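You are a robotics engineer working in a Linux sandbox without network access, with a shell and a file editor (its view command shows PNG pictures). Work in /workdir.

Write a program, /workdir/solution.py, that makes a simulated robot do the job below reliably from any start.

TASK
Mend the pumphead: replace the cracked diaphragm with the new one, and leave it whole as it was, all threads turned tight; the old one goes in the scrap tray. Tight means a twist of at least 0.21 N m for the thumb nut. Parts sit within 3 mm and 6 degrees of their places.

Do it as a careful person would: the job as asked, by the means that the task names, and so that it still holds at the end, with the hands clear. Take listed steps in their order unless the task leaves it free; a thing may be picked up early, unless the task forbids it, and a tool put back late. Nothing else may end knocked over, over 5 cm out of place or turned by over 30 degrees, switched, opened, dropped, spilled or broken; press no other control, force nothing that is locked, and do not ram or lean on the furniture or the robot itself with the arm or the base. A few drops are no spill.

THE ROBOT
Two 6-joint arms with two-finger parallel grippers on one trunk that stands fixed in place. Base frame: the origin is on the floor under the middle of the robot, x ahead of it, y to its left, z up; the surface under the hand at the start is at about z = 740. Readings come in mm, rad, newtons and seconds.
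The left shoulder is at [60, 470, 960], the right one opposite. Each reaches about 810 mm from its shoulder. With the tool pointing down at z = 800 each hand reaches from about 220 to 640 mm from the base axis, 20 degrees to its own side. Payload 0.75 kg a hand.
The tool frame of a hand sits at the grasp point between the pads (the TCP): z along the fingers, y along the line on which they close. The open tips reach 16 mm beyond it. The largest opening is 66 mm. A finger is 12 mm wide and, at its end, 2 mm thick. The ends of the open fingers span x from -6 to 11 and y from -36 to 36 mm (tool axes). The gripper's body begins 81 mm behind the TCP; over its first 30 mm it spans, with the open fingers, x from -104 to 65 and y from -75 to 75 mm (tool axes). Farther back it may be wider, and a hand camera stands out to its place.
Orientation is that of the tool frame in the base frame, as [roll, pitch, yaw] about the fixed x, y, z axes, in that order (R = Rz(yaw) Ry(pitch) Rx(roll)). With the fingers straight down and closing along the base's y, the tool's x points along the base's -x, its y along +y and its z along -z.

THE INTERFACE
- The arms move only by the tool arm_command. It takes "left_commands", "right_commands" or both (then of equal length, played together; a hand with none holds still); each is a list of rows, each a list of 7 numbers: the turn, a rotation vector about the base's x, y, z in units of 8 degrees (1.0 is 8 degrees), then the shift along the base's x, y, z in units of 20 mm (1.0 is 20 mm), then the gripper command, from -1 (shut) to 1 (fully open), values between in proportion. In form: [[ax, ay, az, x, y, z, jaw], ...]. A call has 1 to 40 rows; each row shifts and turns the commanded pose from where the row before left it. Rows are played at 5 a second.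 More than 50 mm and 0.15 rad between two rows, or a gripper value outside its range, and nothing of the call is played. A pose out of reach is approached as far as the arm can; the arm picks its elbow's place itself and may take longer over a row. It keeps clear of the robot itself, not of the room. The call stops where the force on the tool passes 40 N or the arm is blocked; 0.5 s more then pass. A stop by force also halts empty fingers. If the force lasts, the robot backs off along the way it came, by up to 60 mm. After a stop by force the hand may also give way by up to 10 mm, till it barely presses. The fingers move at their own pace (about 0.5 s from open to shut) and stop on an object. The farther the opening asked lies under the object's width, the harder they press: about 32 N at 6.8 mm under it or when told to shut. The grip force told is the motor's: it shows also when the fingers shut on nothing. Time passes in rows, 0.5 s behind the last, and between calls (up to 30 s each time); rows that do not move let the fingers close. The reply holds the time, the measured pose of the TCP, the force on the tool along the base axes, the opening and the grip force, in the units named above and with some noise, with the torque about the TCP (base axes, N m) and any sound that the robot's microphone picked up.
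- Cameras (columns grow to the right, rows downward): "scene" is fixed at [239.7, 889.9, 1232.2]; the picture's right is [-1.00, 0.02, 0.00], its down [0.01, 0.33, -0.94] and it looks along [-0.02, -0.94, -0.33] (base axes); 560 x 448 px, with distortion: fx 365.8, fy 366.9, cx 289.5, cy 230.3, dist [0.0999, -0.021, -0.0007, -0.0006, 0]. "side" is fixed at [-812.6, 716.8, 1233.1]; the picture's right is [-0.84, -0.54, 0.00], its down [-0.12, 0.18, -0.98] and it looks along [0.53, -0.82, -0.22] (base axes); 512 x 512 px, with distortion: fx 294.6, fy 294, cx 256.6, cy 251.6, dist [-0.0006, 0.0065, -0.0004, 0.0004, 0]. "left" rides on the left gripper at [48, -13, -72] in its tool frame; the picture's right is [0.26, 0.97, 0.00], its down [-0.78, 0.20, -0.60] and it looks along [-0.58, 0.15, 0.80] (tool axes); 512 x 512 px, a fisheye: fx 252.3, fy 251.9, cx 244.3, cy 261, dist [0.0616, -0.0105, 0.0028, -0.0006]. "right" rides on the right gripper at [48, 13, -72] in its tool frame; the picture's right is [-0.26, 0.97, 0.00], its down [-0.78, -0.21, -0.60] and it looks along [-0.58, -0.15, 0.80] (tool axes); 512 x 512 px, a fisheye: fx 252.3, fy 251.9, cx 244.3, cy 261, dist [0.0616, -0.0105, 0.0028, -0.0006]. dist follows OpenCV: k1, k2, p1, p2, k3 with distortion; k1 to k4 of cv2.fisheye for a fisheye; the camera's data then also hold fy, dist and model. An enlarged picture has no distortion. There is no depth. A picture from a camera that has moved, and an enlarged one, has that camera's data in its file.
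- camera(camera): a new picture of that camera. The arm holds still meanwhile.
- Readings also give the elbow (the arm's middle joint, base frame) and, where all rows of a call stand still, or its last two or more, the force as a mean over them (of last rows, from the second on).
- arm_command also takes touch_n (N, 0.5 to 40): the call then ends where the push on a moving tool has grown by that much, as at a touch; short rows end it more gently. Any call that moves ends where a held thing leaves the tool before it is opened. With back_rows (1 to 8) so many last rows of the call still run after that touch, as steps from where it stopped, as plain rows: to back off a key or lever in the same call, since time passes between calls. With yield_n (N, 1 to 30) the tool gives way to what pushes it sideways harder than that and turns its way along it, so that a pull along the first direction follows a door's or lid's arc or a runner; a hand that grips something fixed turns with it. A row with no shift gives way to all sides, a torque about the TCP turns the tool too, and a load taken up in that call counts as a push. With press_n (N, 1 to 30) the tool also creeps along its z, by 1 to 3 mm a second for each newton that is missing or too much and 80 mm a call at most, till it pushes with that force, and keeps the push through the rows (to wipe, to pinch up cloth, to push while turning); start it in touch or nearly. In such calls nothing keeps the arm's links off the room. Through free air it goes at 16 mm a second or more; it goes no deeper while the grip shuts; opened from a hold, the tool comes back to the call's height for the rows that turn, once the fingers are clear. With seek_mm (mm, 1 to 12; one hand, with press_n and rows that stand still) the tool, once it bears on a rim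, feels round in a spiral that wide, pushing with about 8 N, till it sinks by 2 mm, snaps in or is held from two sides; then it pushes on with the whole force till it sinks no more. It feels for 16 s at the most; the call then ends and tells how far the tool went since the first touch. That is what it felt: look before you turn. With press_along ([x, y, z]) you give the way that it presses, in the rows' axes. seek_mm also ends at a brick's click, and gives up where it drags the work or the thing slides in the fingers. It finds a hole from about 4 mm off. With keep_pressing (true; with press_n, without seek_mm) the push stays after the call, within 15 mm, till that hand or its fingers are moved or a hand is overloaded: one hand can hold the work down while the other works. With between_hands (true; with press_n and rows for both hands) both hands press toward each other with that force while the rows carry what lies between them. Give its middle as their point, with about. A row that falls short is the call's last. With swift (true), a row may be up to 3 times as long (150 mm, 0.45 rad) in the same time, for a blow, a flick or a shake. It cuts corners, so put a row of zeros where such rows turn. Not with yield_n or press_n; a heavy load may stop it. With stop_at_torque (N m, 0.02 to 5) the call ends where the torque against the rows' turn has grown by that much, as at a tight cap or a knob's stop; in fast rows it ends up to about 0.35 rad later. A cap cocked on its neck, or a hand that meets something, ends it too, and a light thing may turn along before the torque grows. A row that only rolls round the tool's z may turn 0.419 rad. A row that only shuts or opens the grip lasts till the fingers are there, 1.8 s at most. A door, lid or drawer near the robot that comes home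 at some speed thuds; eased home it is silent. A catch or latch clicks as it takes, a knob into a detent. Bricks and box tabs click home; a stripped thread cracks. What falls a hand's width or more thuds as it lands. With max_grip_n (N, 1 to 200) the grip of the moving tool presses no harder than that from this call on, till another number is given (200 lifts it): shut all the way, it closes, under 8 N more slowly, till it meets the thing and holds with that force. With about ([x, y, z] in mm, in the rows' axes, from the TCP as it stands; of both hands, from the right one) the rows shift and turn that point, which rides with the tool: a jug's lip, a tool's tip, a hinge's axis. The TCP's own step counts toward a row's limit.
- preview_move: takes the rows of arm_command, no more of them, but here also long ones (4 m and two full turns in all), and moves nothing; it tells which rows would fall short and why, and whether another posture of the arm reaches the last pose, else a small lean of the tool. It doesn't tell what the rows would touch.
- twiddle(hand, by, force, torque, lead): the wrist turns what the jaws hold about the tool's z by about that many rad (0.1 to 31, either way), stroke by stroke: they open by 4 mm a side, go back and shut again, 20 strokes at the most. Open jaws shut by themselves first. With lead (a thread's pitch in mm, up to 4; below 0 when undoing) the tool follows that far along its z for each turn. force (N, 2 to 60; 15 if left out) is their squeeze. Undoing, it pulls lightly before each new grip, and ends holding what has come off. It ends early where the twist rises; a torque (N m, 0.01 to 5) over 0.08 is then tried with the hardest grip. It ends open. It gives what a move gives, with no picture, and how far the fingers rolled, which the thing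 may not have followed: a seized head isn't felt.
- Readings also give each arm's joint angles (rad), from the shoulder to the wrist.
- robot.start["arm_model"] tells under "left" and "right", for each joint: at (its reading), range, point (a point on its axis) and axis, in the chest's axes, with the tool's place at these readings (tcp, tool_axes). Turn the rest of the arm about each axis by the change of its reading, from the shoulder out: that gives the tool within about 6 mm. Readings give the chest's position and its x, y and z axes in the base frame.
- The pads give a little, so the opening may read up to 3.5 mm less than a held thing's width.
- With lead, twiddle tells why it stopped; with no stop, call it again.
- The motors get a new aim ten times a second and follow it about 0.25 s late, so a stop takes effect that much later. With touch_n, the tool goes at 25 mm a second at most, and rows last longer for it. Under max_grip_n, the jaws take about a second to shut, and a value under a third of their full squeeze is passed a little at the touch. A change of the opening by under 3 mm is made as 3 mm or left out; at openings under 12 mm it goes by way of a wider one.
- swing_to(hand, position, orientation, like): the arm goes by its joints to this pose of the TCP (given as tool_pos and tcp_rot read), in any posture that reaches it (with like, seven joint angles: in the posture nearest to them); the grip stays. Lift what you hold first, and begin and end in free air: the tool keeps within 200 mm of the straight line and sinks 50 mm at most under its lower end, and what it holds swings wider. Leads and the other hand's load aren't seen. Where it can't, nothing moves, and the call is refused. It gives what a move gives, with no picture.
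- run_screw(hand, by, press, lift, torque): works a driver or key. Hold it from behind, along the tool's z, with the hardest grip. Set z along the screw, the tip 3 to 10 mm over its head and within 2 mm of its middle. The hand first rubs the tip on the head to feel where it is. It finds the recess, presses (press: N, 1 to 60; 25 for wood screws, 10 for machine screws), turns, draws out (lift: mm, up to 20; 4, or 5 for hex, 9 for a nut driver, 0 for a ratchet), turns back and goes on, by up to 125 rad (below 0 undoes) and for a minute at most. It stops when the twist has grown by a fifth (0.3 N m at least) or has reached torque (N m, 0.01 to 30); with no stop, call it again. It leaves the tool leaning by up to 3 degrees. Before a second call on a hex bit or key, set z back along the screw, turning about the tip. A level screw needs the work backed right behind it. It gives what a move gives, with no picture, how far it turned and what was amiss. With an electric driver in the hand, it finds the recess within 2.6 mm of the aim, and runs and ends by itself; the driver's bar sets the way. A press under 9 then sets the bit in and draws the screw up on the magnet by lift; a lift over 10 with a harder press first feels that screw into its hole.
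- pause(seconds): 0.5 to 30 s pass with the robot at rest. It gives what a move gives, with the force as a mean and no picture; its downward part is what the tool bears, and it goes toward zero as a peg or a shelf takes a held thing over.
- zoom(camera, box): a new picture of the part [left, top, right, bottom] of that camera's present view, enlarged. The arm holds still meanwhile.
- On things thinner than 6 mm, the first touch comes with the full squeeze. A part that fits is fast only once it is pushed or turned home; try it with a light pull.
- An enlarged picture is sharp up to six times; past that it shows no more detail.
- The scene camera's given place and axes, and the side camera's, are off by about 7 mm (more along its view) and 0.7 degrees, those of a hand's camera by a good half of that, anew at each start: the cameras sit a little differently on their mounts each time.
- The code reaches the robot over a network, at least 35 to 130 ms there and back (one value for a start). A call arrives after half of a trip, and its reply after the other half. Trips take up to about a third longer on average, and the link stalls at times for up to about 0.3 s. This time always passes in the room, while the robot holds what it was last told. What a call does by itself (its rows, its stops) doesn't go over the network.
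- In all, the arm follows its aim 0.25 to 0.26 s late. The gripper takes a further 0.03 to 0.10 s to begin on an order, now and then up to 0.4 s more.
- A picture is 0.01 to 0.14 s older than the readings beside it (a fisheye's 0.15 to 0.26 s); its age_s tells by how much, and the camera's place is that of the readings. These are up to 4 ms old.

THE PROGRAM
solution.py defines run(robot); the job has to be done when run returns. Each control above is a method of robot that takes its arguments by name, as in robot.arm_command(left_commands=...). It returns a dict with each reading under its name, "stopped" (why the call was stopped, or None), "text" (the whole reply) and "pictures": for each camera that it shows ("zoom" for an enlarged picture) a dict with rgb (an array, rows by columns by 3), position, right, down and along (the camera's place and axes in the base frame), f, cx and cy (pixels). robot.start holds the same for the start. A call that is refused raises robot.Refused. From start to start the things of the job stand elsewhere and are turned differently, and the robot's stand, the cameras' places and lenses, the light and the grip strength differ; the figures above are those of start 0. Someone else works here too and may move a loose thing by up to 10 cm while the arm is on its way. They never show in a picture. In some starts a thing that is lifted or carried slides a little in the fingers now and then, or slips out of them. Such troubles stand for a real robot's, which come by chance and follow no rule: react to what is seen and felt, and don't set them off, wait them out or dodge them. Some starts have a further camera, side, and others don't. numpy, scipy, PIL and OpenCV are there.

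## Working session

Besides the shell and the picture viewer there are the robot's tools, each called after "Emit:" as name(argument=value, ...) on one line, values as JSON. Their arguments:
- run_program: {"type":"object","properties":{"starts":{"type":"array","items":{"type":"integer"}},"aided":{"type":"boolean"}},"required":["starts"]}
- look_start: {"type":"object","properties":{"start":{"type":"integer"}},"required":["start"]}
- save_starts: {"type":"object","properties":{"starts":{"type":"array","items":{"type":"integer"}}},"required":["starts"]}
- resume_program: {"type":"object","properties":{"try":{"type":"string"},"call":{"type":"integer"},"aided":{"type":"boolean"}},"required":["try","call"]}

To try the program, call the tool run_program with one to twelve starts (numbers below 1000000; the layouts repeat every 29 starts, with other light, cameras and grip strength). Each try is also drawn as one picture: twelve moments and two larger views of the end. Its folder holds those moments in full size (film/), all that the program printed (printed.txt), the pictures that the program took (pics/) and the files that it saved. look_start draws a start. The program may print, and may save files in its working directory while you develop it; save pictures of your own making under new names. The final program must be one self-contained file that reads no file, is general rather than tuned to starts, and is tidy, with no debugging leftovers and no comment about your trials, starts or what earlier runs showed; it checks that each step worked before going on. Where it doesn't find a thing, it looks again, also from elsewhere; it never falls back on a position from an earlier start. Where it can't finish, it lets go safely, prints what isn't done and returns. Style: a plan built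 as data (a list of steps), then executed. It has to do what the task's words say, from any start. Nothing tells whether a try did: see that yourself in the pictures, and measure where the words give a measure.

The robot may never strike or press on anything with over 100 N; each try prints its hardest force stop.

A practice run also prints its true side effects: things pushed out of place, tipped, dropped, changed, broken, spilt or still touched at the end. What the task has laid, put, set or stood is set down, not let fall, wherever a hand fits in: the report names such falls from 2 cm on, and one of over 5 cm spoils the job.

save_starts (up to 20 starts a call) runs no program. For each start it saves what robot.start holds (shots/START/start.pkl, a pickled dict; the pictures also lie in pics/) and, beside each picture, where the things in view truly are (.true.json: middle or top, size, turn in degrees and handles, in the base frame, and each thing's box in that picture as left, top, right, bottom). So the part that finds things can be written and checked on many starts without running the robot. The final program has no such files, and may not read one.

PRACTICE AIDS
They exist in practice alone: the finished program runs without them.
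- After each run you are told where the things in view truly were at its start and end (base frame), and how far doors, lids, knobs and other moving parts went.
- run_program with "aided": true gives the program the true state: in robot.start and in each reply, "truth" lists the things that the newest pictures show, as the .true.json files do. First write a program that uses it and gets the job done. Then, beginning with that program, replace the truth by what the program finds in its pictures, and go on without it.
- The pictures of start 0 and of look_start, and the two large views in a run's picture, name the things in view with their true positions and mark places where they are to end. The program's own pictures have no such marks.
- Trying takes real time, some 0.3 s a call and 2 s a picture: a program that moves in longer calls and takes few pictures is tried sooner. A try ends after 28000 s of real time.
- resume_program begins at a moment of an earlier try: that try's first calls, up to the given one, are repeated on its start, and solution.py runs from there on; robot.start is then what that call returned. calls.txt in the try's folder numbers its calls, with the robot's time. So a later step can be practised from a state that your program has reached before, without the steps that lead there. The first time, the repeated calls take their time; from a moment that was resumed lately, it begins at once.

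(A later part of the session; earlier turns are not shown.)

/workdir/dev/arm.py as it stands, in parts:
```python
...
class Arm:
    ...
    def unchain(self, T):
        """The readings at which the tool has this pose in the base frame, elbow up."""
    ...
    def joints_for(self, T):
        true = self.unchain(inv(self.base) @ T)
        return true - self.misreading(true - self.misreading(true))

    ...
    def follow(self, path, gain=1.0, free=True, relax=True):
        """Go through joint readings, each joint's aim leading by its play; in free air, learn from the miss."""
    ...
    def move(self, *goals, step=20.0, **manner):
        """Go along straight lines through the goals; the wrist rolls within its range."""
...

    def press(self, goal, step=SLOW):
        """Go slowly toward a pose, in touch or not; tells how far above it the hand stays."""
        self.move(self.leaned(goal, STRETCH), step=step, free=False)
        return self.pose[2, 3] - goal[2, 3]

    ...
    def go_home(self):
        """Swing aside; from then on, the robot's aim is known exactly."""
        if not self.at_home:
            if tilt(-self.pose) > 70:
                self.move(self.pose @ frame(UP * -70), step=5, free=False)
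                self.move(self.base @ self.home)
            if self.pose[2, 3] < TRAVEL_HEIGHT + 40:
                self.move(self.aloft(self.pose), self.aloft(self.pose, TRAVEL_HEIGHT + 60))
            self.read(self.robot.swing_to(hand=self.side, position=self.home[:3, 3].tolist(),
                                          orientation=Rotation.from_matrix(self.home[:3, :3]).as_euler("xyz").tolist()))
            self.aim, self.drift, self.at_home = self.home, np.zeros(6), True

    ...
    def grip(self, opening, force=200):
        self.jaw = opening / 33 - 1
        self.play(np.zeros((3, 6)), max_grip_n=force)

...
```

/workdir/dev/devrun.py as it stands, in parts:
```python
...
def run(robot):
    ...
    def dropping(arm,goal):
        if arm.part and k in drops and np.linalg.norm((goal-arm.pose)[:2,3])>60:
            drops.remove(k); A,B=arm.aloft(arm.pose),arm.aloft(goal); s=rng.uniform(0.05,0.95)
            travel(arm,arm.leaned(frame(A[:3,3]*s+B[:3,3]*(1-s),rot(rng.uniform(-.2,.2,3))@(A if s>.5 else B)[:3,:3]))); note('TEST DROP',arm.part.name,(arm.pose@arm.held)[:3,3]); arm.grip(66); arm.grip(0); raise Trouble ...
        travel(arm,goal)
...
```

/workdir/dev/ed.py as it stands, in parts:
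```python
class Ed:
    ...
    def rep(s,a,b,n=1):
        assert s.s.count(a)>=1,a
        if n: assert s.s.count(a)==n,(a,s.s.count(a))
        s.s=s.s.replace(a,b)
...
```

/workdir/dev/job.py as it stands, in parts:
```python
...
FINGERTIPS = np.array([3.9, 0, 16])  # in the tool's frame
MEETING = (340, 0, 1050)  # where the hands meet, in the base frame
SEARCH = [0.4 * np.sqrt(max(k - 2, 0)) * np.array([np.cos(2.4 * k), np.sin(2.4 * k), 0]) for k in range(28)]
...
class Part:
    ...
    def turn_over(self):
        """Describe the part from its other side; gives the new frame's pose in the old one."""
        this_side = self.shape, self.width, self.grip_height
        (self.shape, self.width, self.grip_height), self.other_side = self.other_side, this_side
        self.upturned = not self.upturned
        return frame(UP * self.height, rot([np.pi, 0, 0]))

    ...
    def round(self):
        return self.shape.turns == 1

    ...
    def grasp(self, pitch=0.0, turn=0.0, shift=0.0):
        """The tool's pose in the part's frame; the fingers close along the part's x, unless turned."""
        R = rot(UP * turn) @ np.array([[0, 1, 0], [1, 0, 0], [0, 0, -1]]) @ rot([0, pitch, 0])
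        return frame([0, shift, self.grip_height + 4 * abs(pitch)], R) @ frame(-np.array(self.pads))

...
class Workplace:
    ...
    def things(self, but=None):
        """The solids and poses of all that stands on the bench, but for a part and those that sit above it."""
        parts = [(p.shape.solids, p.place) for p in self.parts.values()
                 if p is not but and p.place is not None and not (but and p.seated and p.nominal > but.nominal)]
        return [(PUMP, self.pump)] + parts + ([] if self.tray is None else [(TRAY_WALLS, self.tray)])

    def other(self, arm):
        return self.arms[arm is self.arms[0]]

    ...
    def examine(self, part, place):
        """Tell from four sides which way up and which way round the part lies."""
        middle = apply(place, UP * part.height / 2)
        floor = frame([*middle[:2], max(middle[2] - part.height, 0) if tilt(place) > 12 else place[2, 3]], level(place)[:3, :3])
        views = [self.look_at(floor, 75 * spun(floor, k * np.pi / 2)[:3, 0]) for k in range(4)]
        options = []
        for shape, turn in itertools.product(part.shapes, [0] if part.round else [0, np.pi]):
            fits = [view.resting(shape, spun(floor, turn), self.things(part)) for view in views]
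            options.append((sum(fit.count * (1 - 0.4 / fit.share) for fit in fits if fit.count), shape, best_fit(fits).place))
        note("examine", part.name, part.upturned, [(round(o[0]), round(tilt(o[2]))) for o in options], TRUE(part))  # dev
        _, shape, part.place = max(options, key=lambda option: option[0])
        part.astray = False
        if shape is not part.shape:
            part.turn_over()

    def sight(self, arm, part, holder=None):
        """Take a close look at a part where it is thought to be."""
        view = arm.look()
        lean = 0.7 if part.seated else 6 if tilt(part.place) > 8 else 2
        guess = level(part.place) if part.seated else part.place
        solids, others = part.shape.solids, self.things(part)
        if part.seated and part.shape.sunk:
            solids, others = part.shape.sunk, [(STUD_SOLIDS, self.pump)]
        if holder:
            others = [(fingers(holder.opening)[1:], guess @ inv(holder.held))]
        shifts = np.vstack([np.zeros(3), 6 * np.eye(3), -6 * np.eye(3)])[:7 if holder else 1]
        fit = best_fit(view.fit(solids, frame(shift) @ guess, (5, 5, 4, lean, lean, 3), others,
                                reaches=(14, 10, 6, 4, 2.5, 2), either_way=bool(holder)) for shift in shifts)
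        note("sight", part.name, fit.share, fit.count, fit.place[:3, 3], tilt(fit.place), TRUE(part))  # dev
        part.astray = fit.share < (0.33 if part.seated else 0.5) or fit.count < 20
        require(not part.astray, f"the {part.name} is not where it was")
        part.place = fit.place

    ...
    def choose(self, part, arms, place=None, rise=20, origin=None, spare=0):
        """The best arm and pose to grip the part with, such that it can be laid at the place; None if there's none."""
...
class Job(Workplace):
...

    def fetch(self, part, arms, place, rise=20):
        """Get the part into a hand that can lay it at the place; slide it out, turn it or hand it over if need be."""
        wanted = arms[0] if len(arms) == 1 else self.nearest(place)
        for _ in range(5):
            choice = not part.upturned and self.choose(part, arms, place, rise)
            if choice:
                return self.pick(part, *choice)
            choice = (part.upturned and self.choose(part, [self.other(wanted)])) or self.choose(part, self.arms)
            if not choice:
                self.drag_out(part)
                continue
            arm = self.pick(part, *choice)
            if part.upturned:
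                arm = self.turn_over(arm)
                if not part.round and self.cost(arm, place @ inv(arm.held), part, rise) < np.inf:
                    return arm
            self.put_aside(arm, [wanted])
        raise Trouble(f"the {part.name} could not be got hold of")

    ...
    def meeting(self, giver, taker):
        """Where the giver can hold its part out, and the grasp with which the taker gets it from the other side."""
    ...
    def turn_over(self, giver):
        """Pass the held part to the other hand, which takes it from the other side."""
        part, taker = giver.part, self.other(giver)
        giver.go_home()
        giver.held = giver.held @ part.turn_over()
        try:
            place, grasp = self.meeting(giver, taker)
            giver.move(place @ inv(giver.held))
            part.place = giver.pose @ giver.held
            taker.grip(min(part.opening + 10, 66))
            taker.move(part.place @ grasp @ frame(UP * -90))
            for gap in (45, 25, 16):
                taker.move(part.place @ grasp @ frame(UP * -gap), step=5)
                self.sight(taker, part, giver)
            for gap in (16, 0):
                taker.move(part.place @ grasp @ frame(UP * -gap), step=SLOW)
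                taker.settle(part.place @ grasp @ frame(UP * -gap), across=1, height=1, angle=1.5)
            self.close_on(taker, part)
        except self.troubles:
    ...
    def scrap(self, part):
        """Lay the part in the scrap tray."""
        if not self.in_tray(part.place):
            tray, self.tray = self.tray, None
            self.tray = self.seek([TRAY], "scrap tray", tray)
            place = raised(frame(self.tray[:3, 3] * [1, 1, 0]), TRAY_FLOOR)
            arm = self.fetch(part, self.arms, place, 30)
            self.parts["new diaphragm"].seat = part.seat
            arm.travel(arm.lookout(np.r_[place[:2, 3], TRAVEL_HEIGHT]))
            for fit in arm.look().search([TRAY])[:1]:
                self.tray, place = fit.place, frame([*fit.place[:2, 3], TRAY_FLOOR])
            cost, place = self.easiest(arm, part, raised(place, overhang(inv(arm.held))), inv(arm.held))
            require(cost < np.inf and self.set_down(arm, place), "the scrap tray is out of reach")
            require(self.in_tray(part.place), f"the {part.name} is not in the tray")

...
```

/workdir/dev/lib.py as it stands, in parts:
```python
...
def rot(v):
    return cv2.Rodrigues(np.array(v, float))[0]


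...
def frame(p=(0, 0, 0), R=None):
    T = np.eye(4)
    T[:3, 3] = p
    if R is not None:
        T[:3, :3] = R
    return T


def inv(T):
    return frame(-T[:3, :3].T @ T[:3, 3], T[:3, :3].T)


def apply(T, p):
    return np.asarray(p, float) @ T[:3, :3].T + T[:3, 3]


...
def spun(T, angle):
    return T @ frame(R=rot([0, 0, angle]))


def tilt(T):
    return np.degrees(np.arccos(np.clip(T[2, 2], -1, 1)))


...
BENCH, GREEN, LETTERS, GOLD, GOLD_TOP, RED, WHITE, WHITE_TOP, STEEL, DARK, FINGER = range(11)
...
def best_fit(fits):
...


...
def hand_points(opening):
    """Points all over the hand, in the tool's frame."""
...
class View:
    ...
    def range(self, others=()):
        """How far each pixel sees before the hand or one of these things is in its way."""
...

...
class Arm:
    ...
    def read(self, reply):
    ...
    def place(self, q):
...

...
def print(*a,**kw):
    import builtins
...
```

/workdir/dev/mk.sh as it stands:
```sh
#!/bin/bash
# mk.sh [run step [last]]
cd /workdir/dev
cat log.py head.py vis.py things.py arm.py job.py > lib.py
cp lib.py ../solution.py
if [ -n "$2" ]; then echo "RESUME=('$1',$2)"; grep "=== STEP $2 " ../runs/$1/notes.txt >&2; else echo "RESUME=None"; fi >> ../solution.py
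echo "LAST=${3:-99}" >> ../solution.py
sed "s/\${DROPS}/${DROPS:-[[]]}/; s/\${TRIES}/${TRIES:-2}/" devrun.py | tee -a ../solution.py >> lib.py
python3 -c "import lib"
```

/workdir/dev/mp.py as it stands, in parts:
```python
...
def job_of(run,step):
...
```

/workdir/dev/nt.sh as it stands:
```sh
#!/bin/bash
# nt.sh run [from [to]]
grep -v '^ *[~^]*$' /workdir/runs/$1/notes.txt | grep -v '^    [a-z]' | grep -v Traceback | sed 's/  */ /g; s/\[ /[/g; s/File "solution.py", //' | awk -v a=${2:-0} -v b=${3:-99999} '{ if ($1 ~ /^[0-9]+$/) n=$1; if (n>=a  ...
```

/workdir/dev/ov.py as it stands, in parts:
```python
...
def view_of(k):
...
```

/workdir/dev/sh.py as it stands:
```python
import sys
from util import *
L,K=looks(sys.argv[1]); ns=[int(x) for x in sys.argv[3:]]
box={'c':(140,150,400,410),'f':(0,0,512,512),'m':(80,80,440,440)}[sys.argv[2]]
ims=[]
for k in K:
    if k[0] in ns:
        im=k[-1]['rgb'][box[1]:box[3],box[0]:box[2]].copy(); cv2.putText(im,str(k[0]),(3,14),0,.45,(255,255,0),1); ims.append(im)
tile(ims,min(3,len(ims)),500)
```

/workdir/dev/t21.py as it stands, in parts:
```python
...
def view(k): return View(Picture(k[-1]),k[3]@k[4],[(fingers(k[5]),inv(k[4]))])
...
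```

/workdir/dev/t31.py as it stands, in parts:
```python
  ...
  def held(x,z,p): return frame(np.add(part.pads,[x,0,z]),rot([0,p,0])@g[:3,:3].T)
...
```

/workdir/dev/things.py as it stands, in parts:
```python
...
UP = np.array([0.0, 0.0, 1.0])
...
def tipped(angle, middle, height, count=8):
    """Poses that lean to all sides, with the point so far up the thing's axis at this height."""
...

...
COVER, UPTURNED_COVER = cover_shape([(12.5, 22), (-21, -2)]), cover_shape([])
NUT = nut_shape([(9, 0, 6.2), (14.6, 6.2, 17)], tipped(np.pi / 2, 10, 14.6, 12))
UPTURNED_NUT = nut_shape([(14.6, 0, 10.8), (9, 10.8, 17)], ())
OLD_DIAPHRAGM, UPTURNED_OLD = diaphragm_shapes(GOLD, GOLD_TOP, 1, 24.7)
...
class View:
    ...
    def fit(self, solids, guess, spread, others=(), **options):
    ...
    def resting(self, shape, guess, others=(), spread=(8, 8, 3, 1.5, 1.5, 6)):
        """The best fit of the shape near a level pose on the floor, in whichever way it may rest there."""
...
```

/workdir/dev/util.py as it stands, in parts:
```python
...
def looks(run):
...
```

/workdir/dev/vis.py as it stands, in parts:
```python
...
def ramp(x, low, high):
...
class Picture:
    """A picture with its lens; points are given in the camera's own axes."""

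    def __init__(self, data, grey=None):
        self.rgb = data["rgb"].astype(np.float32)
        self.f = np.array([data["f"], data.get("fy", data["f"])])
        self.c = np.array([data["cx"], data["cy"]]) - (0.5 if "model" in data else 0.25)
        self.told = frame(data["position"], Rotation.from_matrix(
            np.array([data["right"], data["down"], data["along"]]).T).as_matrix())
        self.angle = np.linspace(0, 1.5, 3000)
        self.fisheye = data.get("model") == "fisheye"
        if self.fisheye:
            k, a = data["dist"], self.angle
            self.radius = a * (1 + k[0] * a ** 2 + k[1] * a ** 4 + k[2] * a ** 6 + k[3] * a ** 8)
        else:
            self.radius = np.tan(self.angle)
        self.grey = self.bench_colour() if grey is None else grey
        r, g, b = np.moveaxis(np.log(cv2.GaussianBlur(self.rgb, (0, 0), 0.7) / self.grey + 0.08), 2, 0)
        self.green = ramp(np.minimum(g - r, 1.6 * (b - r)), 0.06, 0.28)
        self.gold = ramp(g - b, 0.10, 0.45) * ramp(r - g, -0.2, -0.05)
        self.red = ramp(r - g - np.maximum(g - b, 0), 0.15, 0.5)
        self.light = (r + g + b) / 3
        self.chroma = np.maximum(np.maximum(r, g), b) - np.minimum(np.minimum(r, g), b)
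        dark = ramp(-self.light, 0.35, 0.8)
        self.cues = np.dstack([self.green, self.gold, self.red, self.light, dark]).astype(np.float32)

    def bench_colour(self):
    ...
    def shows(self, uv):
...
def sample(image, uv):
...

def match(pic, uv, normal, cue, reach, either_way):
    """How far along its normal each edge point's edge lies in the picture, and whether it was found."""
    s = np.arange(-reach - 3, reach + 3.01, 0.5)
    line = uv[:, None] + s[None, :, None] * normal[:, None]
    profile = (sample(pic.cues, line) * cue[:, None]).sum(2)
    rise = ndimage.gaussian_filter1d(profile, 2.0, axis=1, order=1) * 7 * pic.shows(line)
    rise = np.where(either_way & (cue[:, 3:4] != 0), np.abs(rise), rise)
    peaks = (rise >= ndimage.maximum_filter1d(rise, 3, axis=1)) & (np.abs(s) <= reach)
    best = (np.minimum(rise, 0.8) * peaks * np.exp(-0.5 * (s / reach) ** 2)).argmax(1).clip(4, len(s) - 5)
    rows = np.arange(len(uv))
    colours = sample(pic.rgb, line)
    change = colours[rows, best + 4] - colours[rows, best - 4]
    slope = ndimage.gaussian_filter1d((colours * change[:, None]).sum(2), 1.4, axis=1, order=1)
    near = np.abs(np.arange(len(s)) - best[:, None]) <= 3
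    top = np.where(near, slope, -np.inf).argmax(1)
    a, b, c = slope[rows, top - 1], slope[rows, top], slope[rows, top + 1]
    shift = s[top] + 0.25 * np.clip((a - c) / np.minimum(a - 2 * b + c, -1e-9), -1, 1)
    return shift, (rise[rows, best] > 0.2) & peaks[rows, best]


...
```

```bash
cd /workdir/dev && cat > t70.py <<'E'
import pickle,glob,sys,numpy as np
def load(run):
    f=open(f'/workdir/runs/{run}/log.pkl','rb'); L=[]
    while True:
        try: L.append(pickle.load(f))
        except Exception: return L
for p in sorted(glob.glob('/workdir/runs/*/notes.txt')):
    run=p.split('/')[-2]
    if run<(sys.argv[1] if len(sys.argv)>1 else '0') or 'left the tool' not in open(p).read(): continue
    L=load(run); last={}
    for i,e in enumerate(L):
        if not isinstance(e[3],dict): continue
        if e[3].get('stopped') and 'left the tool' in e[3]['stopped']:
            side='left' if '(left' in e[3]['stopped'] else 'right'
            names=[l for l in open(p) if l.split()[0].isdigit() and int(l.split()[0])<=e[0] and ' held ' in l and '>>' not in l]
            name=' '.join(names[-1].split()[2:4]) if names else '?'
            key='thumb nut' if 'nut' in name else name
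            after=[(t['centre'],t['tilt']) for f in L[i:i+40] if isinstance(f[3],dict) for t in f[3].get('truth') or [] if t['name']==key and 'centre' in t][-2:]
            print(run,e[0],name,np.rint(e[3][side+'_tool_pos']),'->',after[-2:] if 'nut' in name else after[-1:])
E
python3 t70.py
```

```text
008_start2 46 ? [372.  12. 898.] -> []
008_start2 87 ? [383.  66. 930.] -> []
008_start2 127 ? [390.  18. 924.] -> []
009_start2 39 ? [356. -36. 881.] -> []
009_start2 122 ? [364.  49. 888.] -> []
009_start2 192 ? [394.  24. 898.] -> []Traceback (most recent call last):
  File "/workdir/dev/t70.py", line 15, in <module>
    names=[l for l in open(p) if l.split()[0].isdigit() and int(l.split()[0])<=e[0] and ' held ' in l and '>>' not in l]
                                 ~~~~~~~~~^^^
IndexError: list index out of range
```

```bash
cd /workdir/dev && sed -i 's/if l.split()\[0\].isdigit() and/if l.strip() and l.split()[0].isdigit() and/' t70.py && python3 t70.py 015
```

```text
015_start17 188 inlet nut [376.  10. 931.] -> [([382.0, 9.0, 886.0], 0), ([262.0, -139.0, 748.0], 0)]
022_start0 664 inlet nut [479. -38. 912.] -> [([480.0, -41.0, 884.0], 0), ([372.0, -119.0, 748.0], 0)]
022_start3 560 head cover [310. -28. 773.] -> [([432.0, 70.0, 862.0], 0)]
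022_start3 676 inlet nut [437. 112. 900.] -> [([476.0, 109.0, 878.0], 0), ([323.0, 58.0, 748.0], 0)]
022_start3 705 inlet nut [462. 116. 892.] -> [([476.0, 109.0, 878.0], 0), ([323.0, 58.0, 748.0], 0)]
022_start5 229 outlet nut [433. -38. 907.] -> [([431.0, -41.0, 885.0], 0), ([325.0, -128.0, 748.0], 0)]
023_start2 337 valve plate [338. 175. 932.] -> [([337.0, 113.0, 750.0], 0)]
023_start6 865 motor-side nut [384. -68. 903.] -> [([382.0, 9.0, 878.0], 0), ([382.0, -69.0, 878.0], 0)]
024_start15 281 head cover [ 352. -122.  932.] -> []
024_start15 594 outer nut [434. -43. 909.] -> [([432.0, -41.0, 882.0], 0), ([556.0, -227.0, 748.0], 0)]
024_start26 634 outer nut [430.   5. 915.] -> [([432.0, 9.0, 883.0], 0), ([324.0, -268.0, 748.0], 0)]
024_start9 282 motor-side nut [443.  21. 913.] -> [([433.0, 9.0, 886.0], 0), ([326.0, -276.0, 748.0], 0)]
024_start9 313 motor-side nut [416.  -1. 911.] -> [([320.0, 126.0, 748.0], 0), ([326.0, -276.0, 748.0], 0)]
024_start9 777 outer nut [433.  11. 920.] -> [([433.0, 9.0, 884.0], 0), ([326.0, -276.0, 748.0], 0)]
024_start9 818 outer nut [434.  15. 914.] -> [([433.0, 9.0, 882.0], 0), ([326.0, -276.0, 748.0], 0)]
027_start13 295 outer nut [386. -32. 904.] -> [([383.0, 218.0, 748.0], 0), ([523.0, -249.0, 748.0], 0)]
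027_start15 1292 new diaphragm [324. -92. 941.] -> [([663.0, 117.0, 752.0], 180)]
028_start15 151 motor-side nut [ 541. -224.  828.] -> [([432.0, -41.0, 878.0], 0), ([539.0, -220.0, 748.0], 0)]
028_start15 574 head cover [ 316. -136.  852.] -> [([304.0, -138.0, 748.0], 0)]
028_start19 270 outer nut [ 323. -296.  838.] -> [([322.0, -299.0, 748.0], 0), ([553.0, -220.0, 748.0], 0)]
028_start19 357 valve plate [ 469. -141.  936.] -> [([502.0, -83.0, 756.0], 166)]
028_start27 154 motor-side nut [311. -60. 930.] -> [([382.0, 59.0, 878.0], 0), ([303.0, -129.0, 748.0], 0)]
028_start28 157 motor-side nut [293. -87. 931.] -> [([332.0, 59.0, 878.0], 0), ([240.0, -42.0, 748.0], 0)]
030_start19 159 valve plate [371. 185. 837.] -> [([393.0, 181.0, 750.0], 0)]
032_start3 252 outer nut [301.  80. 811.] -> [([303.0, 89.0, 748.0], 0), ([513.0, 259.0, 748.0], 0)]
```

```bash
cd /workdir/dev && python3 sh.py 032_start3 c 816 819 1032 1068 1071 1080 && W=260 ./nt.sh 032_start3 1081 1084; W=200 ./nt.sh 032_start3 421 560 | grep -v '^[0-9]* down' | head -50; cat ov.py
```

```text
1083 >> arm_command {} None ['right hand out of reach, approached as far as the arm can: row 36 (row 36: joint 4 at its end (1 is at the shoulder); short by 5.0 mm and 0.052 rad)']
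 line 825, in move
 line 805, in follow
 line 793, in send
 line 780, in play
<run_path>.Trouble: the right arm fell short
421 examine cracked diaphragm False [(89, 3), (166, 5)] true [167 -89 12] y125 t180
424 seen scrap tray 0.91 161 [10.23 -236.31 8.79] 0.89 0.0
427 again scrap tray 0.92 162 [9.85 -236.24 8.82] 1.28
427 choose cracked diaphragm inf None [166.81 -89.54 0.95]
427 choose cracked diaphragm inf None [166.81 -89.54 0.95]
427 choose cracked diaphragm 28.09 ('right', 38, np.float64(-2.32)) [150.3 -119.67 0. ]
427 drag cracked diaphragm right [-17.5 -30.31 0. ] [162.63 -99.63 37.74] 41.25 true [167 -89 12] y125 t180
431 dragging [1.93 1.17 0.15] [-3.6, -0.8, 4.7] true [170 -87 12] y125 t180
432 dragging [-17.77 -30.68 -10.21] [1.8, 2.1, -2.0] true [168 -89 12] y125 t180
433 dragging [-18.47 -31.06 24.8 ] [4.1, 2.6, -1.0] true [168 -89 12] y125 t180
437 seen cracked diaphragm 0.81 72 [169.1 -88.91 9.14] 3.68 0.0
440 again cracked diaphragm 0.84 75 [168.61 -89.52 9.99] 3.9
456 examine cracked diaphragm True [(163, 3), (84, 3)] true [168 -89 12] y125 t180
456 choose cracked diaphragm inf None [168.82 -90.48 0.02]
456 choose cracked diaphragm 104.7 ('right', 48, np.float64(0.68)) [168.82 -90.48 0.02]
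460 sight cracked diaphragm 0.76 67 [168.12 -89.83 0.13] 0.38 true [168 -89 12] y125 t180
463 sight cracked diaphragm 0.72 58 [167.93 -90.01 -0.18] 0.11 true [168 -89 12] y125 t180
474 held cracked diaphragm 0.42 0.7 42 [-0.14 -0.38 0.38 0.24 -0.1 -0. ] at [168.81 -90.66 21.48] 0.64 true [168 -90 34] y125 t180
483 sight cracked diaphragm 0.88 89 [-89.53 -73.93 308.96] 90.83 true [-89 -63 308] y1 t90
486 sight cracked diaphragm 0.93 91 [-89.52 -74.1 309.05] 90.76 true [-89 -63 308] y1 t90
489 sight cracked diaphragm 0.96 90 [-89.45 -73.95 309.41] 90.59 true [-89 -63 308] y0 t90
502 held cracked diaphragm 0.84 0.84 71 [-0.05 0.12 -0.28 0.19 0.14 0. ] at [-89.53 -74.3 311.09] 90.83 true [-90 -63 310] y0 t90
505 spot cracked diaphragm left 0.35 False [-120. -70. 0. 0. 0. -75.01]
508 held cracked diaphragm 0.86 0.92 78 at [-121.52 -69.09 50.15] 0.27 true [-122 -69 62] y28 t1
512 held cracked diaphragm 0.82 0.84 71 at [-119.91 -69.32 14.17] 0.31 true [-121 -70 26] y28 t1
515 held cracked diaphragm 0.84 0.87 74 at [-119.95 -69.51 4.8 ] 0.11 true [-121 -70 17] y28 t1
520 sight cracked diaphragm 0.87 106 [-119.07 -71.83 0.68] 0.44 true [-120 -72 12] y28 t0
520 choose cracked diaphragm 0.24 ('right', 0, np.float64(-1.63)) [-119.07 -71.83 0.68]
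526 sight cracked diaphragm 0.78 98 [-120.76 -72.06 0.9 ] 1.11 true [-120 -72 12] y28 t0
529 sight cracked diaphragm 0.72 86 [-120.35 -72.12 0.31] 1.42 true [-120 -72 12] y28 t0
542 held cracked diaphragm 0.72 0.86 73 [0.06 0. 0.52 1.85 -0.01 -0. ] at [-120.12 -71.58 20.22] 0.5 true [-119 -72 32] y28 t0
548 held cracked diaphragm 0.94 0.94 78 at [11.14 -234.85 51.33] 0.02 true [12 -235 63] y13 t0
552 held cracked diaphragm 0.81 0.82 69 at [9.44 -236.54 18.46] 0.23 true [10 -236 30] y13 t0
555 held cracked diaphragm 0.78 0.77 65 at [10.47 -235.53 7.05] 0.04 true [11 -235 19] y13 t0
560 sight cracked diaphragm 0.81 99 [11.43 -235.11 5.25] 1.18 true [11 -235 16] y13 t0
560 === STEP 7 put in new diaphragm 942 48
560 choose new diaphragm 1.21 ('left', 0, np.float64(1.57)) [-97.69 106.66 1.93]
from util import *
from lib import *
def view_of(k):
    n,tag,side,pose,mount,opening,p=k
    return View(Picture(p),pose@mount,[(fingers(opening),inv(mount))])
def overlay(view,fit,txt='',S=3,half=85):
    if not hasattr(fit,'points'): return view.pic.rgb
    uv=view.pic.project(apply(fit.pose,fit.points)); c=np.clip(((uv.max(0)+uv.min(0))/2).astype(int),half,512-half)
    im=cv2.resize(view.pic.rgb[c[1]-half:c[1]+half,c[0]-half:c[0]+half],None,fx=S,fy=S,interpolation=cv2.INTER_CUBIC).clip(0,255).astype(np.uint8)
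    for p,g in zip(uv,fit.good): cv2.circle(im,tuple(np.rint((p-c+half+.5)*S-.5).astype(int)),2,(0,255,0) if g else (255,0,0),-1)
    cv2.putText(im,txt,(3,16),0,.55,(255,255,0),1); return im
def truth_at(L,n,name):
    return [(np.array(t['centre']),t['yaw'],t['tilt']) for e in L if e[0]==n and e[1]=='camera' for t in e[3]['truth'] if name in t['name'] and 'centre' in t]
```

View /tmp/m.png

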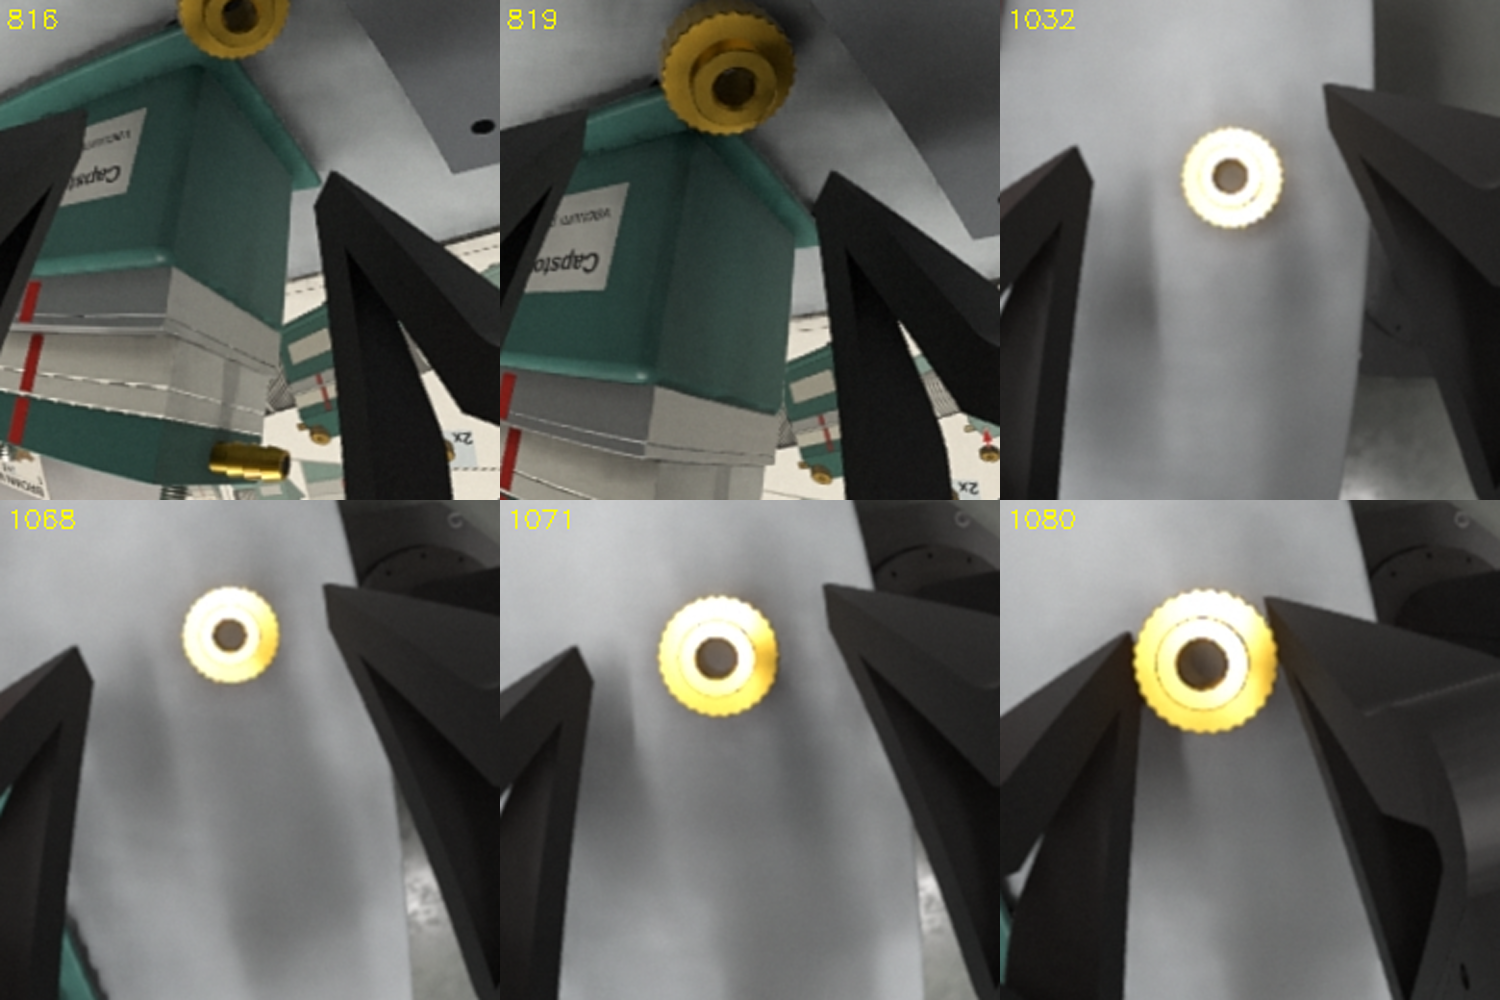

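```bash
cd /workdir/dev && cp job.py job_p8.py && cp vis.py vis_p8.py && cp arm.py arm_p8.py && cp things.py things_p8.py && cat ed.py && python3 - <<'E'
from ed import Ed
with Ed('vis.py') as e:
    e.rep('''    """A picture with its lens; points are given in the camera's own axes."""

    def __init__(self, data, grey=None):''','''    """A hand camera's picture with its fisheye lens; points are given in the camera's own axes."""

    def __init__(self, data):''')
    e.rep('''data.get("fy", data["f"])])''','''data["fy"]])''')
    e.rep(''' - (0.5 if "model" in data else 0.25)''',''' - 0.5''')
    e.rep('''        self.fisheye = data.get("model") == "fisheye"
        if self.fisheye:
            k, a = data["dist"], self.angle
            self.radius = a * (1 + k[0] * a ** 2 + k[1] * a ** 4 + k[2] * a ** 6 + k[3] * a ** 8)
        else:
            self.radius = np.tan(self.angle)
        self.grey = self.bench_colour() if grey is None else grey
        r, g, b = np.moveaxis(np.log(cv2.GaussianBlur(self.rgb, (0, 0), 0.7) / self.grey + 0.08), 2, 0)
        self.green = ramp(np.minimum(g - r, 1.6 * (b - r)), 0.06, 0.28)
        self.gold = ramp(g - b, 0.10, 0.45) * ramp(r - g, -0.2, -0.05)
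''','''        self.radius = self.angle * np.polyval([*data["dist"][3::-1], 1], self.angle ** 2)
        r, g, b = np.moveaxis(np.log(cv2.GaussianBlur(self.rgb, (0, 0), 0.7) / self.bench_colour() + 0.08), 2, 0)
        green = ramp(np.minimum(g - r, 1.6 * (b - r)), 0.06, 0.28)
        gold = ramp(g - b, 0.10, 0.45) * ramp(r - g, -0.2, -0.05)
        self.glare = ((1 - gold) * ramp(self.rgb[..., :2].min(2), 232, 250)).astype(np.float32)
''')
    e.rep("np.dstack([self.green, self.gold, self.red,","np.dstack([green, gold, self.red,")
    e.rep('''        if self.fisheye:
            inside &= np.linalg.norm((uv - self.c) / self.f, axis=-1) < 1.1
        return inside
''','''        return inside & (np.linalg.norm((uv - self.c) / self.f, axis=-1) < 1.1)
''')
    e.rep('''def match(pic, uv, normal, cue, reach, either_way):
    """How far along its normal each edge point's edge lies in the picture, and whether it was found."""
''','''def match(pic, uv, normal, cue, reach, lenient):
    """How far along its normal each edge point's edge lies in the picture, and whether it was found.

    A lenient match lets white be darker than its surroundings, and lets gold glare."""
    def rising(values):
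        return ndimage.gaussian_filter1d(values, 2.0, axis=1, order=1) * 7 * pic.shows(line)

''')
    e.rep('''    rise = ndimage.gaussian_filter1d(profile, 2.0, axis=1, order=1) * 7 * pic.shows(line)
    rise = np.where(either_way & (cue[:, 3:4] != 0), np.abs(rise), rise)
''','''    rise = rising(profile)
    if lenient:
        rise = np.maximum(rise, np.where(cue[:, 3:4] != 0, -rise, rising(profile + sample(pic.glare, line) * cue[:, 1:2])))
''')
    e.s=e.s.replace('either_way','lenient') if hasattr(e,'s') else None
E
grep -n "either_way\|lenient" vis.py job.py things.py arm.py | cut -c1-170
```

```text
class Ed:
    def __init__(s,f): s.f=f; s.s=open(f).read()
    def __enter__(s): return s
    def __exit__(s,t,*a):
        if t is None: open(s.f,'w').write(s.s)
    def rep(s,a,b,n=1):
        assert s.s.count(a)>=1,a
        if n: assert s.s.count(a)==n,(a,s.s.count(a))
        s.s=s.s.replace(a,b)
    def fn(s,name,text):
        "replace a def (method or function) by text"
        import re
        m=list(re.finditer(r'^( *)def '+name+r'\(',s.s,re.M)); assert len(m)==1,(name,len(m)); m=m[0]
        e=re.compile(r'\n+(?= {0,%d}\S)'%len(m.group(1))).search(s.s,m.end()); end=e.start() if e else len(s.s.rstrip())
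        s.s=s.s[:m.start()]+text.strip('\n')+s.s[end:] if text else s.s[:m.start()].rstrip('\n')+s.s[end:]
vis.py:249:def match(pic, uv, normal, cue, reach, lenient):
vis.py:252:    A lenient match lets white be darker than its surroundings, and lets gold glare."""
vis.py:260:    if lenient:
vis.py:286:    def __init__(self, pic, solids, guess, spread, others=(), reaches=(10, 6, 4, 2.5, 2), prior=None, lenient=False):
vis.py:295:            shift, found = match(pic, uv, normal, cue, reach, lenient)
job.py:315:                                reaches=(14, 10, 6, 4, 2.5, 2), either_way=bool(holder)) for shift in shifts)
job.py:327:                                     spread=(0.3, 2, 2, 4, 0.5, 0.3), others=self.things(), either_way=True)
```

```bash
cd /workdir/dev && sed -i 's/either_way/lenient/' job.py && python3 - <<'E'
from ed import Ed
with Ed('things.py') as e:
    e.rep("tipped(np.pi / 2, 10, 14.6, 12))","tipped(np.pi / 2, 10, 14.6, 12) + tipped(0.5, 8.5, 12))")
    e.rep("(9, 10.8, 17)], ())","(9, 10.8, 17)], tipped(0.45, 8.5, 14))")
E
./mk.sh && cat > t71.py <<'E'
from ov import *
from mp import job_of
job=job_of('032_start3',10); L,K=looks('032_start3'); K={k[0]:k for k in K}; nut=job.parts['outer nut']
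for n in (1032,1068,1071):
    v=view_of(K[n])
    print(n,[(round(f.share,2),f.count,f.place[:3,3].round(1)) for f in (v.fit(UPTURNED_NUT.solids,frame([-135,-146.7,-3]),(5,5,4,2,2,3),job.things(nut),reaches=(14,10,6,4,2.5,2),lenient=l) for l in (0,1))])
for ns,p in (([n for n in K if 776<=n<=787],[-52.7,71.7,0]),([n for n in K if 1013<=n<=1028],[-136,-146,0]),([n for n in K if 269<=n<=280],[-128,18,0])):
  for shape in (NUT,UPTURNED_NUT):
    fits=[view_of(K[n]).resting(shape,frame(p),job.things(nut)) for n in ns]
    print(shape is NUT,round(sum(f.count*(1-.4/f.share) for f in fits if f.count)),[(round(float(f.share),2),int(f.count),round(tilt(f.place)),np.rint(apply(f.place,UP*8.5)).astype(int).tolist()) for f in fits])
E
python3 t71.py
```

```text
1032 [(np.float64(0.33), np.int64(24), array([-136.6, -146.9,   -0.2])), (np.float64(1.0), np.int64(72), array([-136.5, -147.3,   -1. ]))]
1068 [(np.float64(0.67), np.int64(48), array([-136.8, -147.2,   -1.1])), (np.float64(1.0), np.int64(72), array([-136.8, -147.2,   -1.3]))]
1071 [(np.float64(0.81), np.int64(58), array([-136.4, -147.3,   -1. ])), (np.float64(1.0), np.int64(72), array([-136.4, -147.3,   -1. ]))]
True 149 [(0.84, 72, 27, [-52, 71, 11]), (0.95, 94, 29, [-52, 69, 9]), (0.85, 70, 28, [-53, 70, 13]), (0.73, 45, 92, [-52, 70, 11])]
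False 165 [(0.82, 71, 26, [-51, 71, 13]), (0.92, 77, 26, [-52, 72, 13]), (0.85, 70, 26, [-54, 71, 15]), (0.78, 100, 24, [-52, 72, 14])]
True 148 [(0.63, 62, 28, [-134, -148, 11]), (0.8, 79, 1, [-136, -146, 3]), (0.88, 87, 28, [-137, -146, 8]), (0.8, 77, 0, [-136, -147, 4])]
False 212 [(0.73, 89, 1, [-136, -147, 8]), (0.87, 108, 0, [-136, -148, 6]), (0.89, 109, 2, [-136, -147, 6]), (0.84, 103, 0, [-136, -146, 8])]
True 169 [(0.83, 80, 1, [-130, 18, 7]), (0.81, 79, 1, [-129, 17, 6]), (0.87, 86, 2, [-129, 18, 8]), (0.82, 80, 1, [-129, 20, 6])]
False 125 [(0.76, 64, 26, [-127, 19, 16]), (0.63, 77, 2, [-129, 16, 10]), (0.83, 70, 26, [-132, 18, 17]), (0.65, 80, 2, [-129, 21, 9])]
```

```bash
cd /workdir/dev && python3 - <<'E'
from ed import Ed
with Ed('job.py') as e:
    e.rep("lenient=bool(holder)) for shift in shifts)","lenient=lenient) for shift in shifts)")
    e.rep("""        shifts = np.vstack([np.zeros(3), 6 * np.eye(3)""","""        lenient = bool(holder) or (part.shape.solids[0].paint == GOLD and not part.seated)
        shifts = np.vstack([np.zeros(3), 6 * np.eye(3)""")
    e.rep("""        options = []
        for shape, turn in itertools.product(part.shapes, [0] if part.round else [0, np.pi]):
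            fits = [view.resting(shape, spun(floor, turn), self.things(part)) for view in views]
            options.append((sum(fit.count * (1 - 0.4 / fit.share) for fit in fits if fit.count), shape, best_fit(fits).place))
""","""        options, others = [], self.things(part)
        for shape, turn, first in itertools.product(part.shapes, [0] if part.round else [0, np.pi], views):
            guess = first.resting(shape, spun(floor, turn), others).place
            fits = [view.fit(shape.afar or shape.solids, guess, (3, 3, 3, 0.5, 0.5, 0.5), others) for view in views]
            options.append((sum(fit.count * (1 - 0.4 / fit.share) for fit in fits if fit.count), shape, best_fit(fits).place))
""")
    e.rep("""[(round(o[0]), round(tilt(o[2]))) for o in options]""","""[(round(o[0]), round(tilt(o[2]))) for o in [max(options[k:k + 4], key=lambda o: o[0]) for k in range(0, len(options), 4)]]""")
    e.rep("def fetch(self, part, arms, place, rise=20):","def fetch(self, part, arms, place, rise=20, either_way_up=False):")
    e.rep("""            choice = not part.upturned and self.choose(part, arms, place, rise)""","""            wrong_way_up = part.upturned and not either_way_up
            choice = not wrong_way_up and self.choose(part, arms, place, rise)""")
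    e.rep("choice = (part.upturned and self.choose(part, [self.other(wanted)]))","choice = (wrong_way_up and self.choose(part, [self.other(wanted)]))")
    e.rep("""            if part.upturned:
                arm = self.turn_over(arm)""","""            if wrong_way_up:
                arm = self.turn_over(arm)""")
    e.rep("self.fetch(part, self.arms, place, 30)","self.fetch(part, self.arms, place, 30, either_way_up=True)")
    e.rep("giver.move(place @ inv(giver.held))","giver.swing(place @ inv(giver.held))")
    e.rep("taker.move(part.place @ grasp @ frame(UP * -90))","taker.swing(part.place @ grasp @ frame(UP * -90))")
with Ed('arm.py') as e:
    e.rep("self.move(self.base @ self.home)","self.swing(self.base @ self.home)")
    e.rep('''    def press(self, goal''','''    def swing(self, goal):
        """Go by the joints to a pose high in the air."""
        end = self.joints_for(goal)
        self.follow(np.linspace(self.q, end, int(np.abs(end - self.q) @ [25, 25, 25, 5, 5, 5]) + 2)[1:])

    def press(self, goal''')
with Ed('devrun.py') as e:
    e.rep("rot(rng.uniform(-.2,.2,3))@","")
    e.rep("arm.grip(66); arm.grip(0)","arm.grip(arm.part.opening); arm.grip(0)")
E
./mk.sh && cat > t72.py <<'E'
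from mp import *
job=job_of('032_start3',10)
for name in ('outer nut','new diaphragm','head cover'):
  part=job.parts[name]; part.seated=False
  for giver in job.arms:
    taker=job.other(giver); out=[]
    for pitch in ((0,18,-18,28,-28,38,-38,48,-48) if part.round else (0,14,-14,24,-24)):
        part.turn_over(); giver.part=part; giver.held=inv(part.grasp(np.radians(pitch))); giver.held=giver.held@part.turn_over()
        try: place,grasp=job.meeting(giver,taker)
        except Trouble: out.append(f'{pitch}:none'); continue
        res=[]
        G=apply(place@inv(giver.held),hand_points(30))
        for arm,T in ((giver,place@inv(giver.held)),(taker,place@grasp@frame(UP*-90))):
            qs=np.linspace(arm.unchain(arm.home),arm.joints_for(T),30)
            P=np.vstack([apply(arm.place(q),hand_points(66)) for q in qs]); lim=(np.ptp(arm.limits,axis=1)/2-np.abs(qs-arm.limits.mean(1))).min()
            res.append(f'z{P[:,2].min():.0f} l{lim:.2f}')
        from scipy.spatial import cKDTree
        d=cKDTree(G).query(P)[0].min(); d2=cKDTree(apply(place@inv(giver.held),hand_points(part.other_side[1]))).query(apply(place@grasp,hand_points(part.width)))[0].min()
        out.append(f'{pitch}:'+','.join(res)+f' d{d:.0f}/{d2:.0f}')
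    print(name,giver.side,' | '.join(out))
print(job.arms[0].limits)
E
python3 t72.py
```

```text
outer nut left 0:z234 l0.75,z205 l0.75 d85/8 | 18:z234 l0.42,z205 l0.75 d87/8 | -18:z234 l0.42,z205 l0.75 d85/8 | 28:z235 l0.66,z205 l0.75 d88/8 | -28:z255 l0.39,z204 l0.75 d85/8 | 38:z233 l0.23,z205 l0.75 d89/7 | -38:z233 l0.23,z205 l0.75 d86/7 | 48:z233 l0.60,z205 l0.75 d90/8 | -48:z233 l0.60,z205 l0.75 d85/8
outer nut right 0:z235 l0.75,z205 l0.75 d85/8 | 18:z235 l0.47,z205 l0.75 d87/8 | -18:z235 l0.47,z205 l0.75 d85/8 | 28:z234 l0.66,z205 l0.75 d88/8 | -28:z257 l0.48,z205 l0.75 d85/8 | 38:z236 l0.20,z205 l0.75 d89/7 | -38:z235 l0.19,z205 l0.75 d86/7 | 48:z236 l0.58,z205 l0.75 d90/8 | -48:z236 l0.57,z205 l0.75 d85/8
new diaphragm left 0:z234 l0.75,z201 l0.75 d92/19 | 18:z234 l0.40,z201 l0.75 d93/19 | -18:z234 l0.43,z201 l0.75 d93/19 | 28:z235 l0.64,z201 l0.75 d92/19 | -28:z254 l0.40,z201 l0.75 d94/19 | 38:z233 l0.26,z201 l0.75 d93/20 | -38:z233 l0.22,z201 l0.75 d93/20 | 48:z233 l0.62,z201 l0.75 d94/20 | -48:z233 l0.60,z201 l0.75 d93/20
new diaphragm right 0:z235 l0.75,z202 l0.75 d92/19 | 18:z235 l0.45,z202 l0.75 d93/19 | -18:z235 l0.48,z202 l0.75 d93/19 | 28:z234 l0.65,z202 l0.75 d92/19 | -28:z256 l0.48,z202 l0.75 d94/19 | 38:z236 l0.22,z202 l0.75 d93/20 | -38:z235 l0.19,z202 l0.75 d93/20 | 48:z236 l0.60,z202 l0.75 d94/20 | -48:z236 l0.57,z202 l0.75 d93/20
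head cover left 0:z201 l0.75,z275 l0.75 d97/12 | 14:z165 l0.73,z275 l0.75 d98/12 | -14:z233 l0.75,z275 l0.75 d97/11 | 24:z145 l0.61,z275 l0.75 d99/11 | -24:z254 l0.75,z275 l0.75 d98/10
head cover right 0:z248 l0.75,z226 l0.75 d83/11 | 14:z257 l0.75,z226 l0.75 d84/8 | -14:z215 l0.64,z223 l0.75 d85/11 | 24:z262 l0.75,z226 l0.75 d84/7 | -24:z183 l0.41,z223 l0.75 d85/11
[[-3.05  3.05]
 [-1.82  1.22]
 [ 0.03  3.11]
 [-3.05  3.05]
 [-1.83  2.2 ]
 [-3.05  3.05]]
```

```bash
cd /workdir/dev && sed -i 's/^MEETING = (340, 0, 1050)/MEETING = (340, 0, 1090)/' job.py && TRIES=8 DROPS='[[4,5,6,7,8,9,10,11],[5,5,7,8,8,11,10],[4,4,6,9,9,10]]' ./mk.sh && python3 t72.py | cut -c1-330
```

```text
outer nut left 0:z252 l0.75,z245 l0.75 d85/8 | 18:z256 l0.50,z245 l0.75 d88/8 | -18:z255 l0.50,z245 l0.75 d85/8 | 28:z258 l0.71,z245 l0.75 d89/8 | -28:z262 l0.65,z244 l0.75 d85/8 | 38:z258 l0.29,z245 l0.75 d89/7 | -38:z259 l0.28,z245 l0.75 d86/7 | 48:z255 l0.69,z245 l0.75 d90/8 | -48:z257 l0.68,z245 l0.75 d86/8
outer nut right 0:z256 l0.75,z245 l0.75 d85/8 | 18:z261 l0.55,z245 l0.75 d88/8 | -18:z260 l0.55,z245 l0.75 d85/8 | 28:z261 l0.72,z245 l0.75 d90/8 | -28:z266 l0.75,z245 l0.75 d85/8 | 38:z259 l0.26,z245 l0.75 d90/7 | -38:z259 l0.25,z245 l0.75 d86/7 | 48:z256 l0.67,z245 l0.75 d90/8 | -48:z257 l0.67,z245 l0.75 d87/8
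new diaphragm left 0:z252 l0.75,z241 l0.75 d93/19 | 18:z256 l0.48,z241 l0.75 d94/19 | -18:z255 l0.51,z241 l0.75 d93/19 | 28:z258 l0.70,z241 l0.75 d93/19 | -28:z262 l0.65,z241 l0.75 d94/19 | 38:z258 l0.31,z241 l0.75 d95/20 | -38:z259 l0.28,z241 l0.75 d94/20 | 48:z255 l0.71,z241 l0.75 d95/20 | -48:z257 l0.68,z241 l0.75 d95/20
new diaphragm right 0:z257 l0.75,z242 l0.75 d93/19 | 18:z261 l0.53,z242 l0.75 d94/19 | -18:z260 l0.56,z242 l0.75 d94/19 | 28:z262 l0.70,z242 l0.75 d94/19 | -28:z247 l0.14,z242 l0.75 d94/19 | 38:z259 l0.29,z242 l0.75 d95/20 | -38:z259 l0.25,z242 l0.75 d95/20 | 48:z256 l0.69,z242 l0.75 d95/20 | -48:z257 l0.66,z242 l0.75 d95/20
head cover left 0:z241 l0.75,z275 l0.75 d97/12 | 14:z205 l0.75,z275 l0.75 d98/12 | -14:z258 l0.75,z275 l0.75 d97/11 | 24:z185 l0.62,z275 l0.75 d99/11 | -24:z264 l0.75,z275 l0.75 d98/10
head cover right 0:z258 l0.75,z252 l0.75 d83/11 | 14:z265 l0.75,z252 l0.75 d84/8 | -14:z253 l0.68,z252 l0.75 d85/11 | 24:z270 l0.75,z252 l0.75 d84/7 | -24:z223 l0.43,z252 l0.75 d85/11
[[-3.05  3.05]
 [-1.82  1.22]
 [ 0.03  3.11]
 [-3.05  3.05]
 [-1.83  2.2 ]
 [-3.05  3.05]]
```

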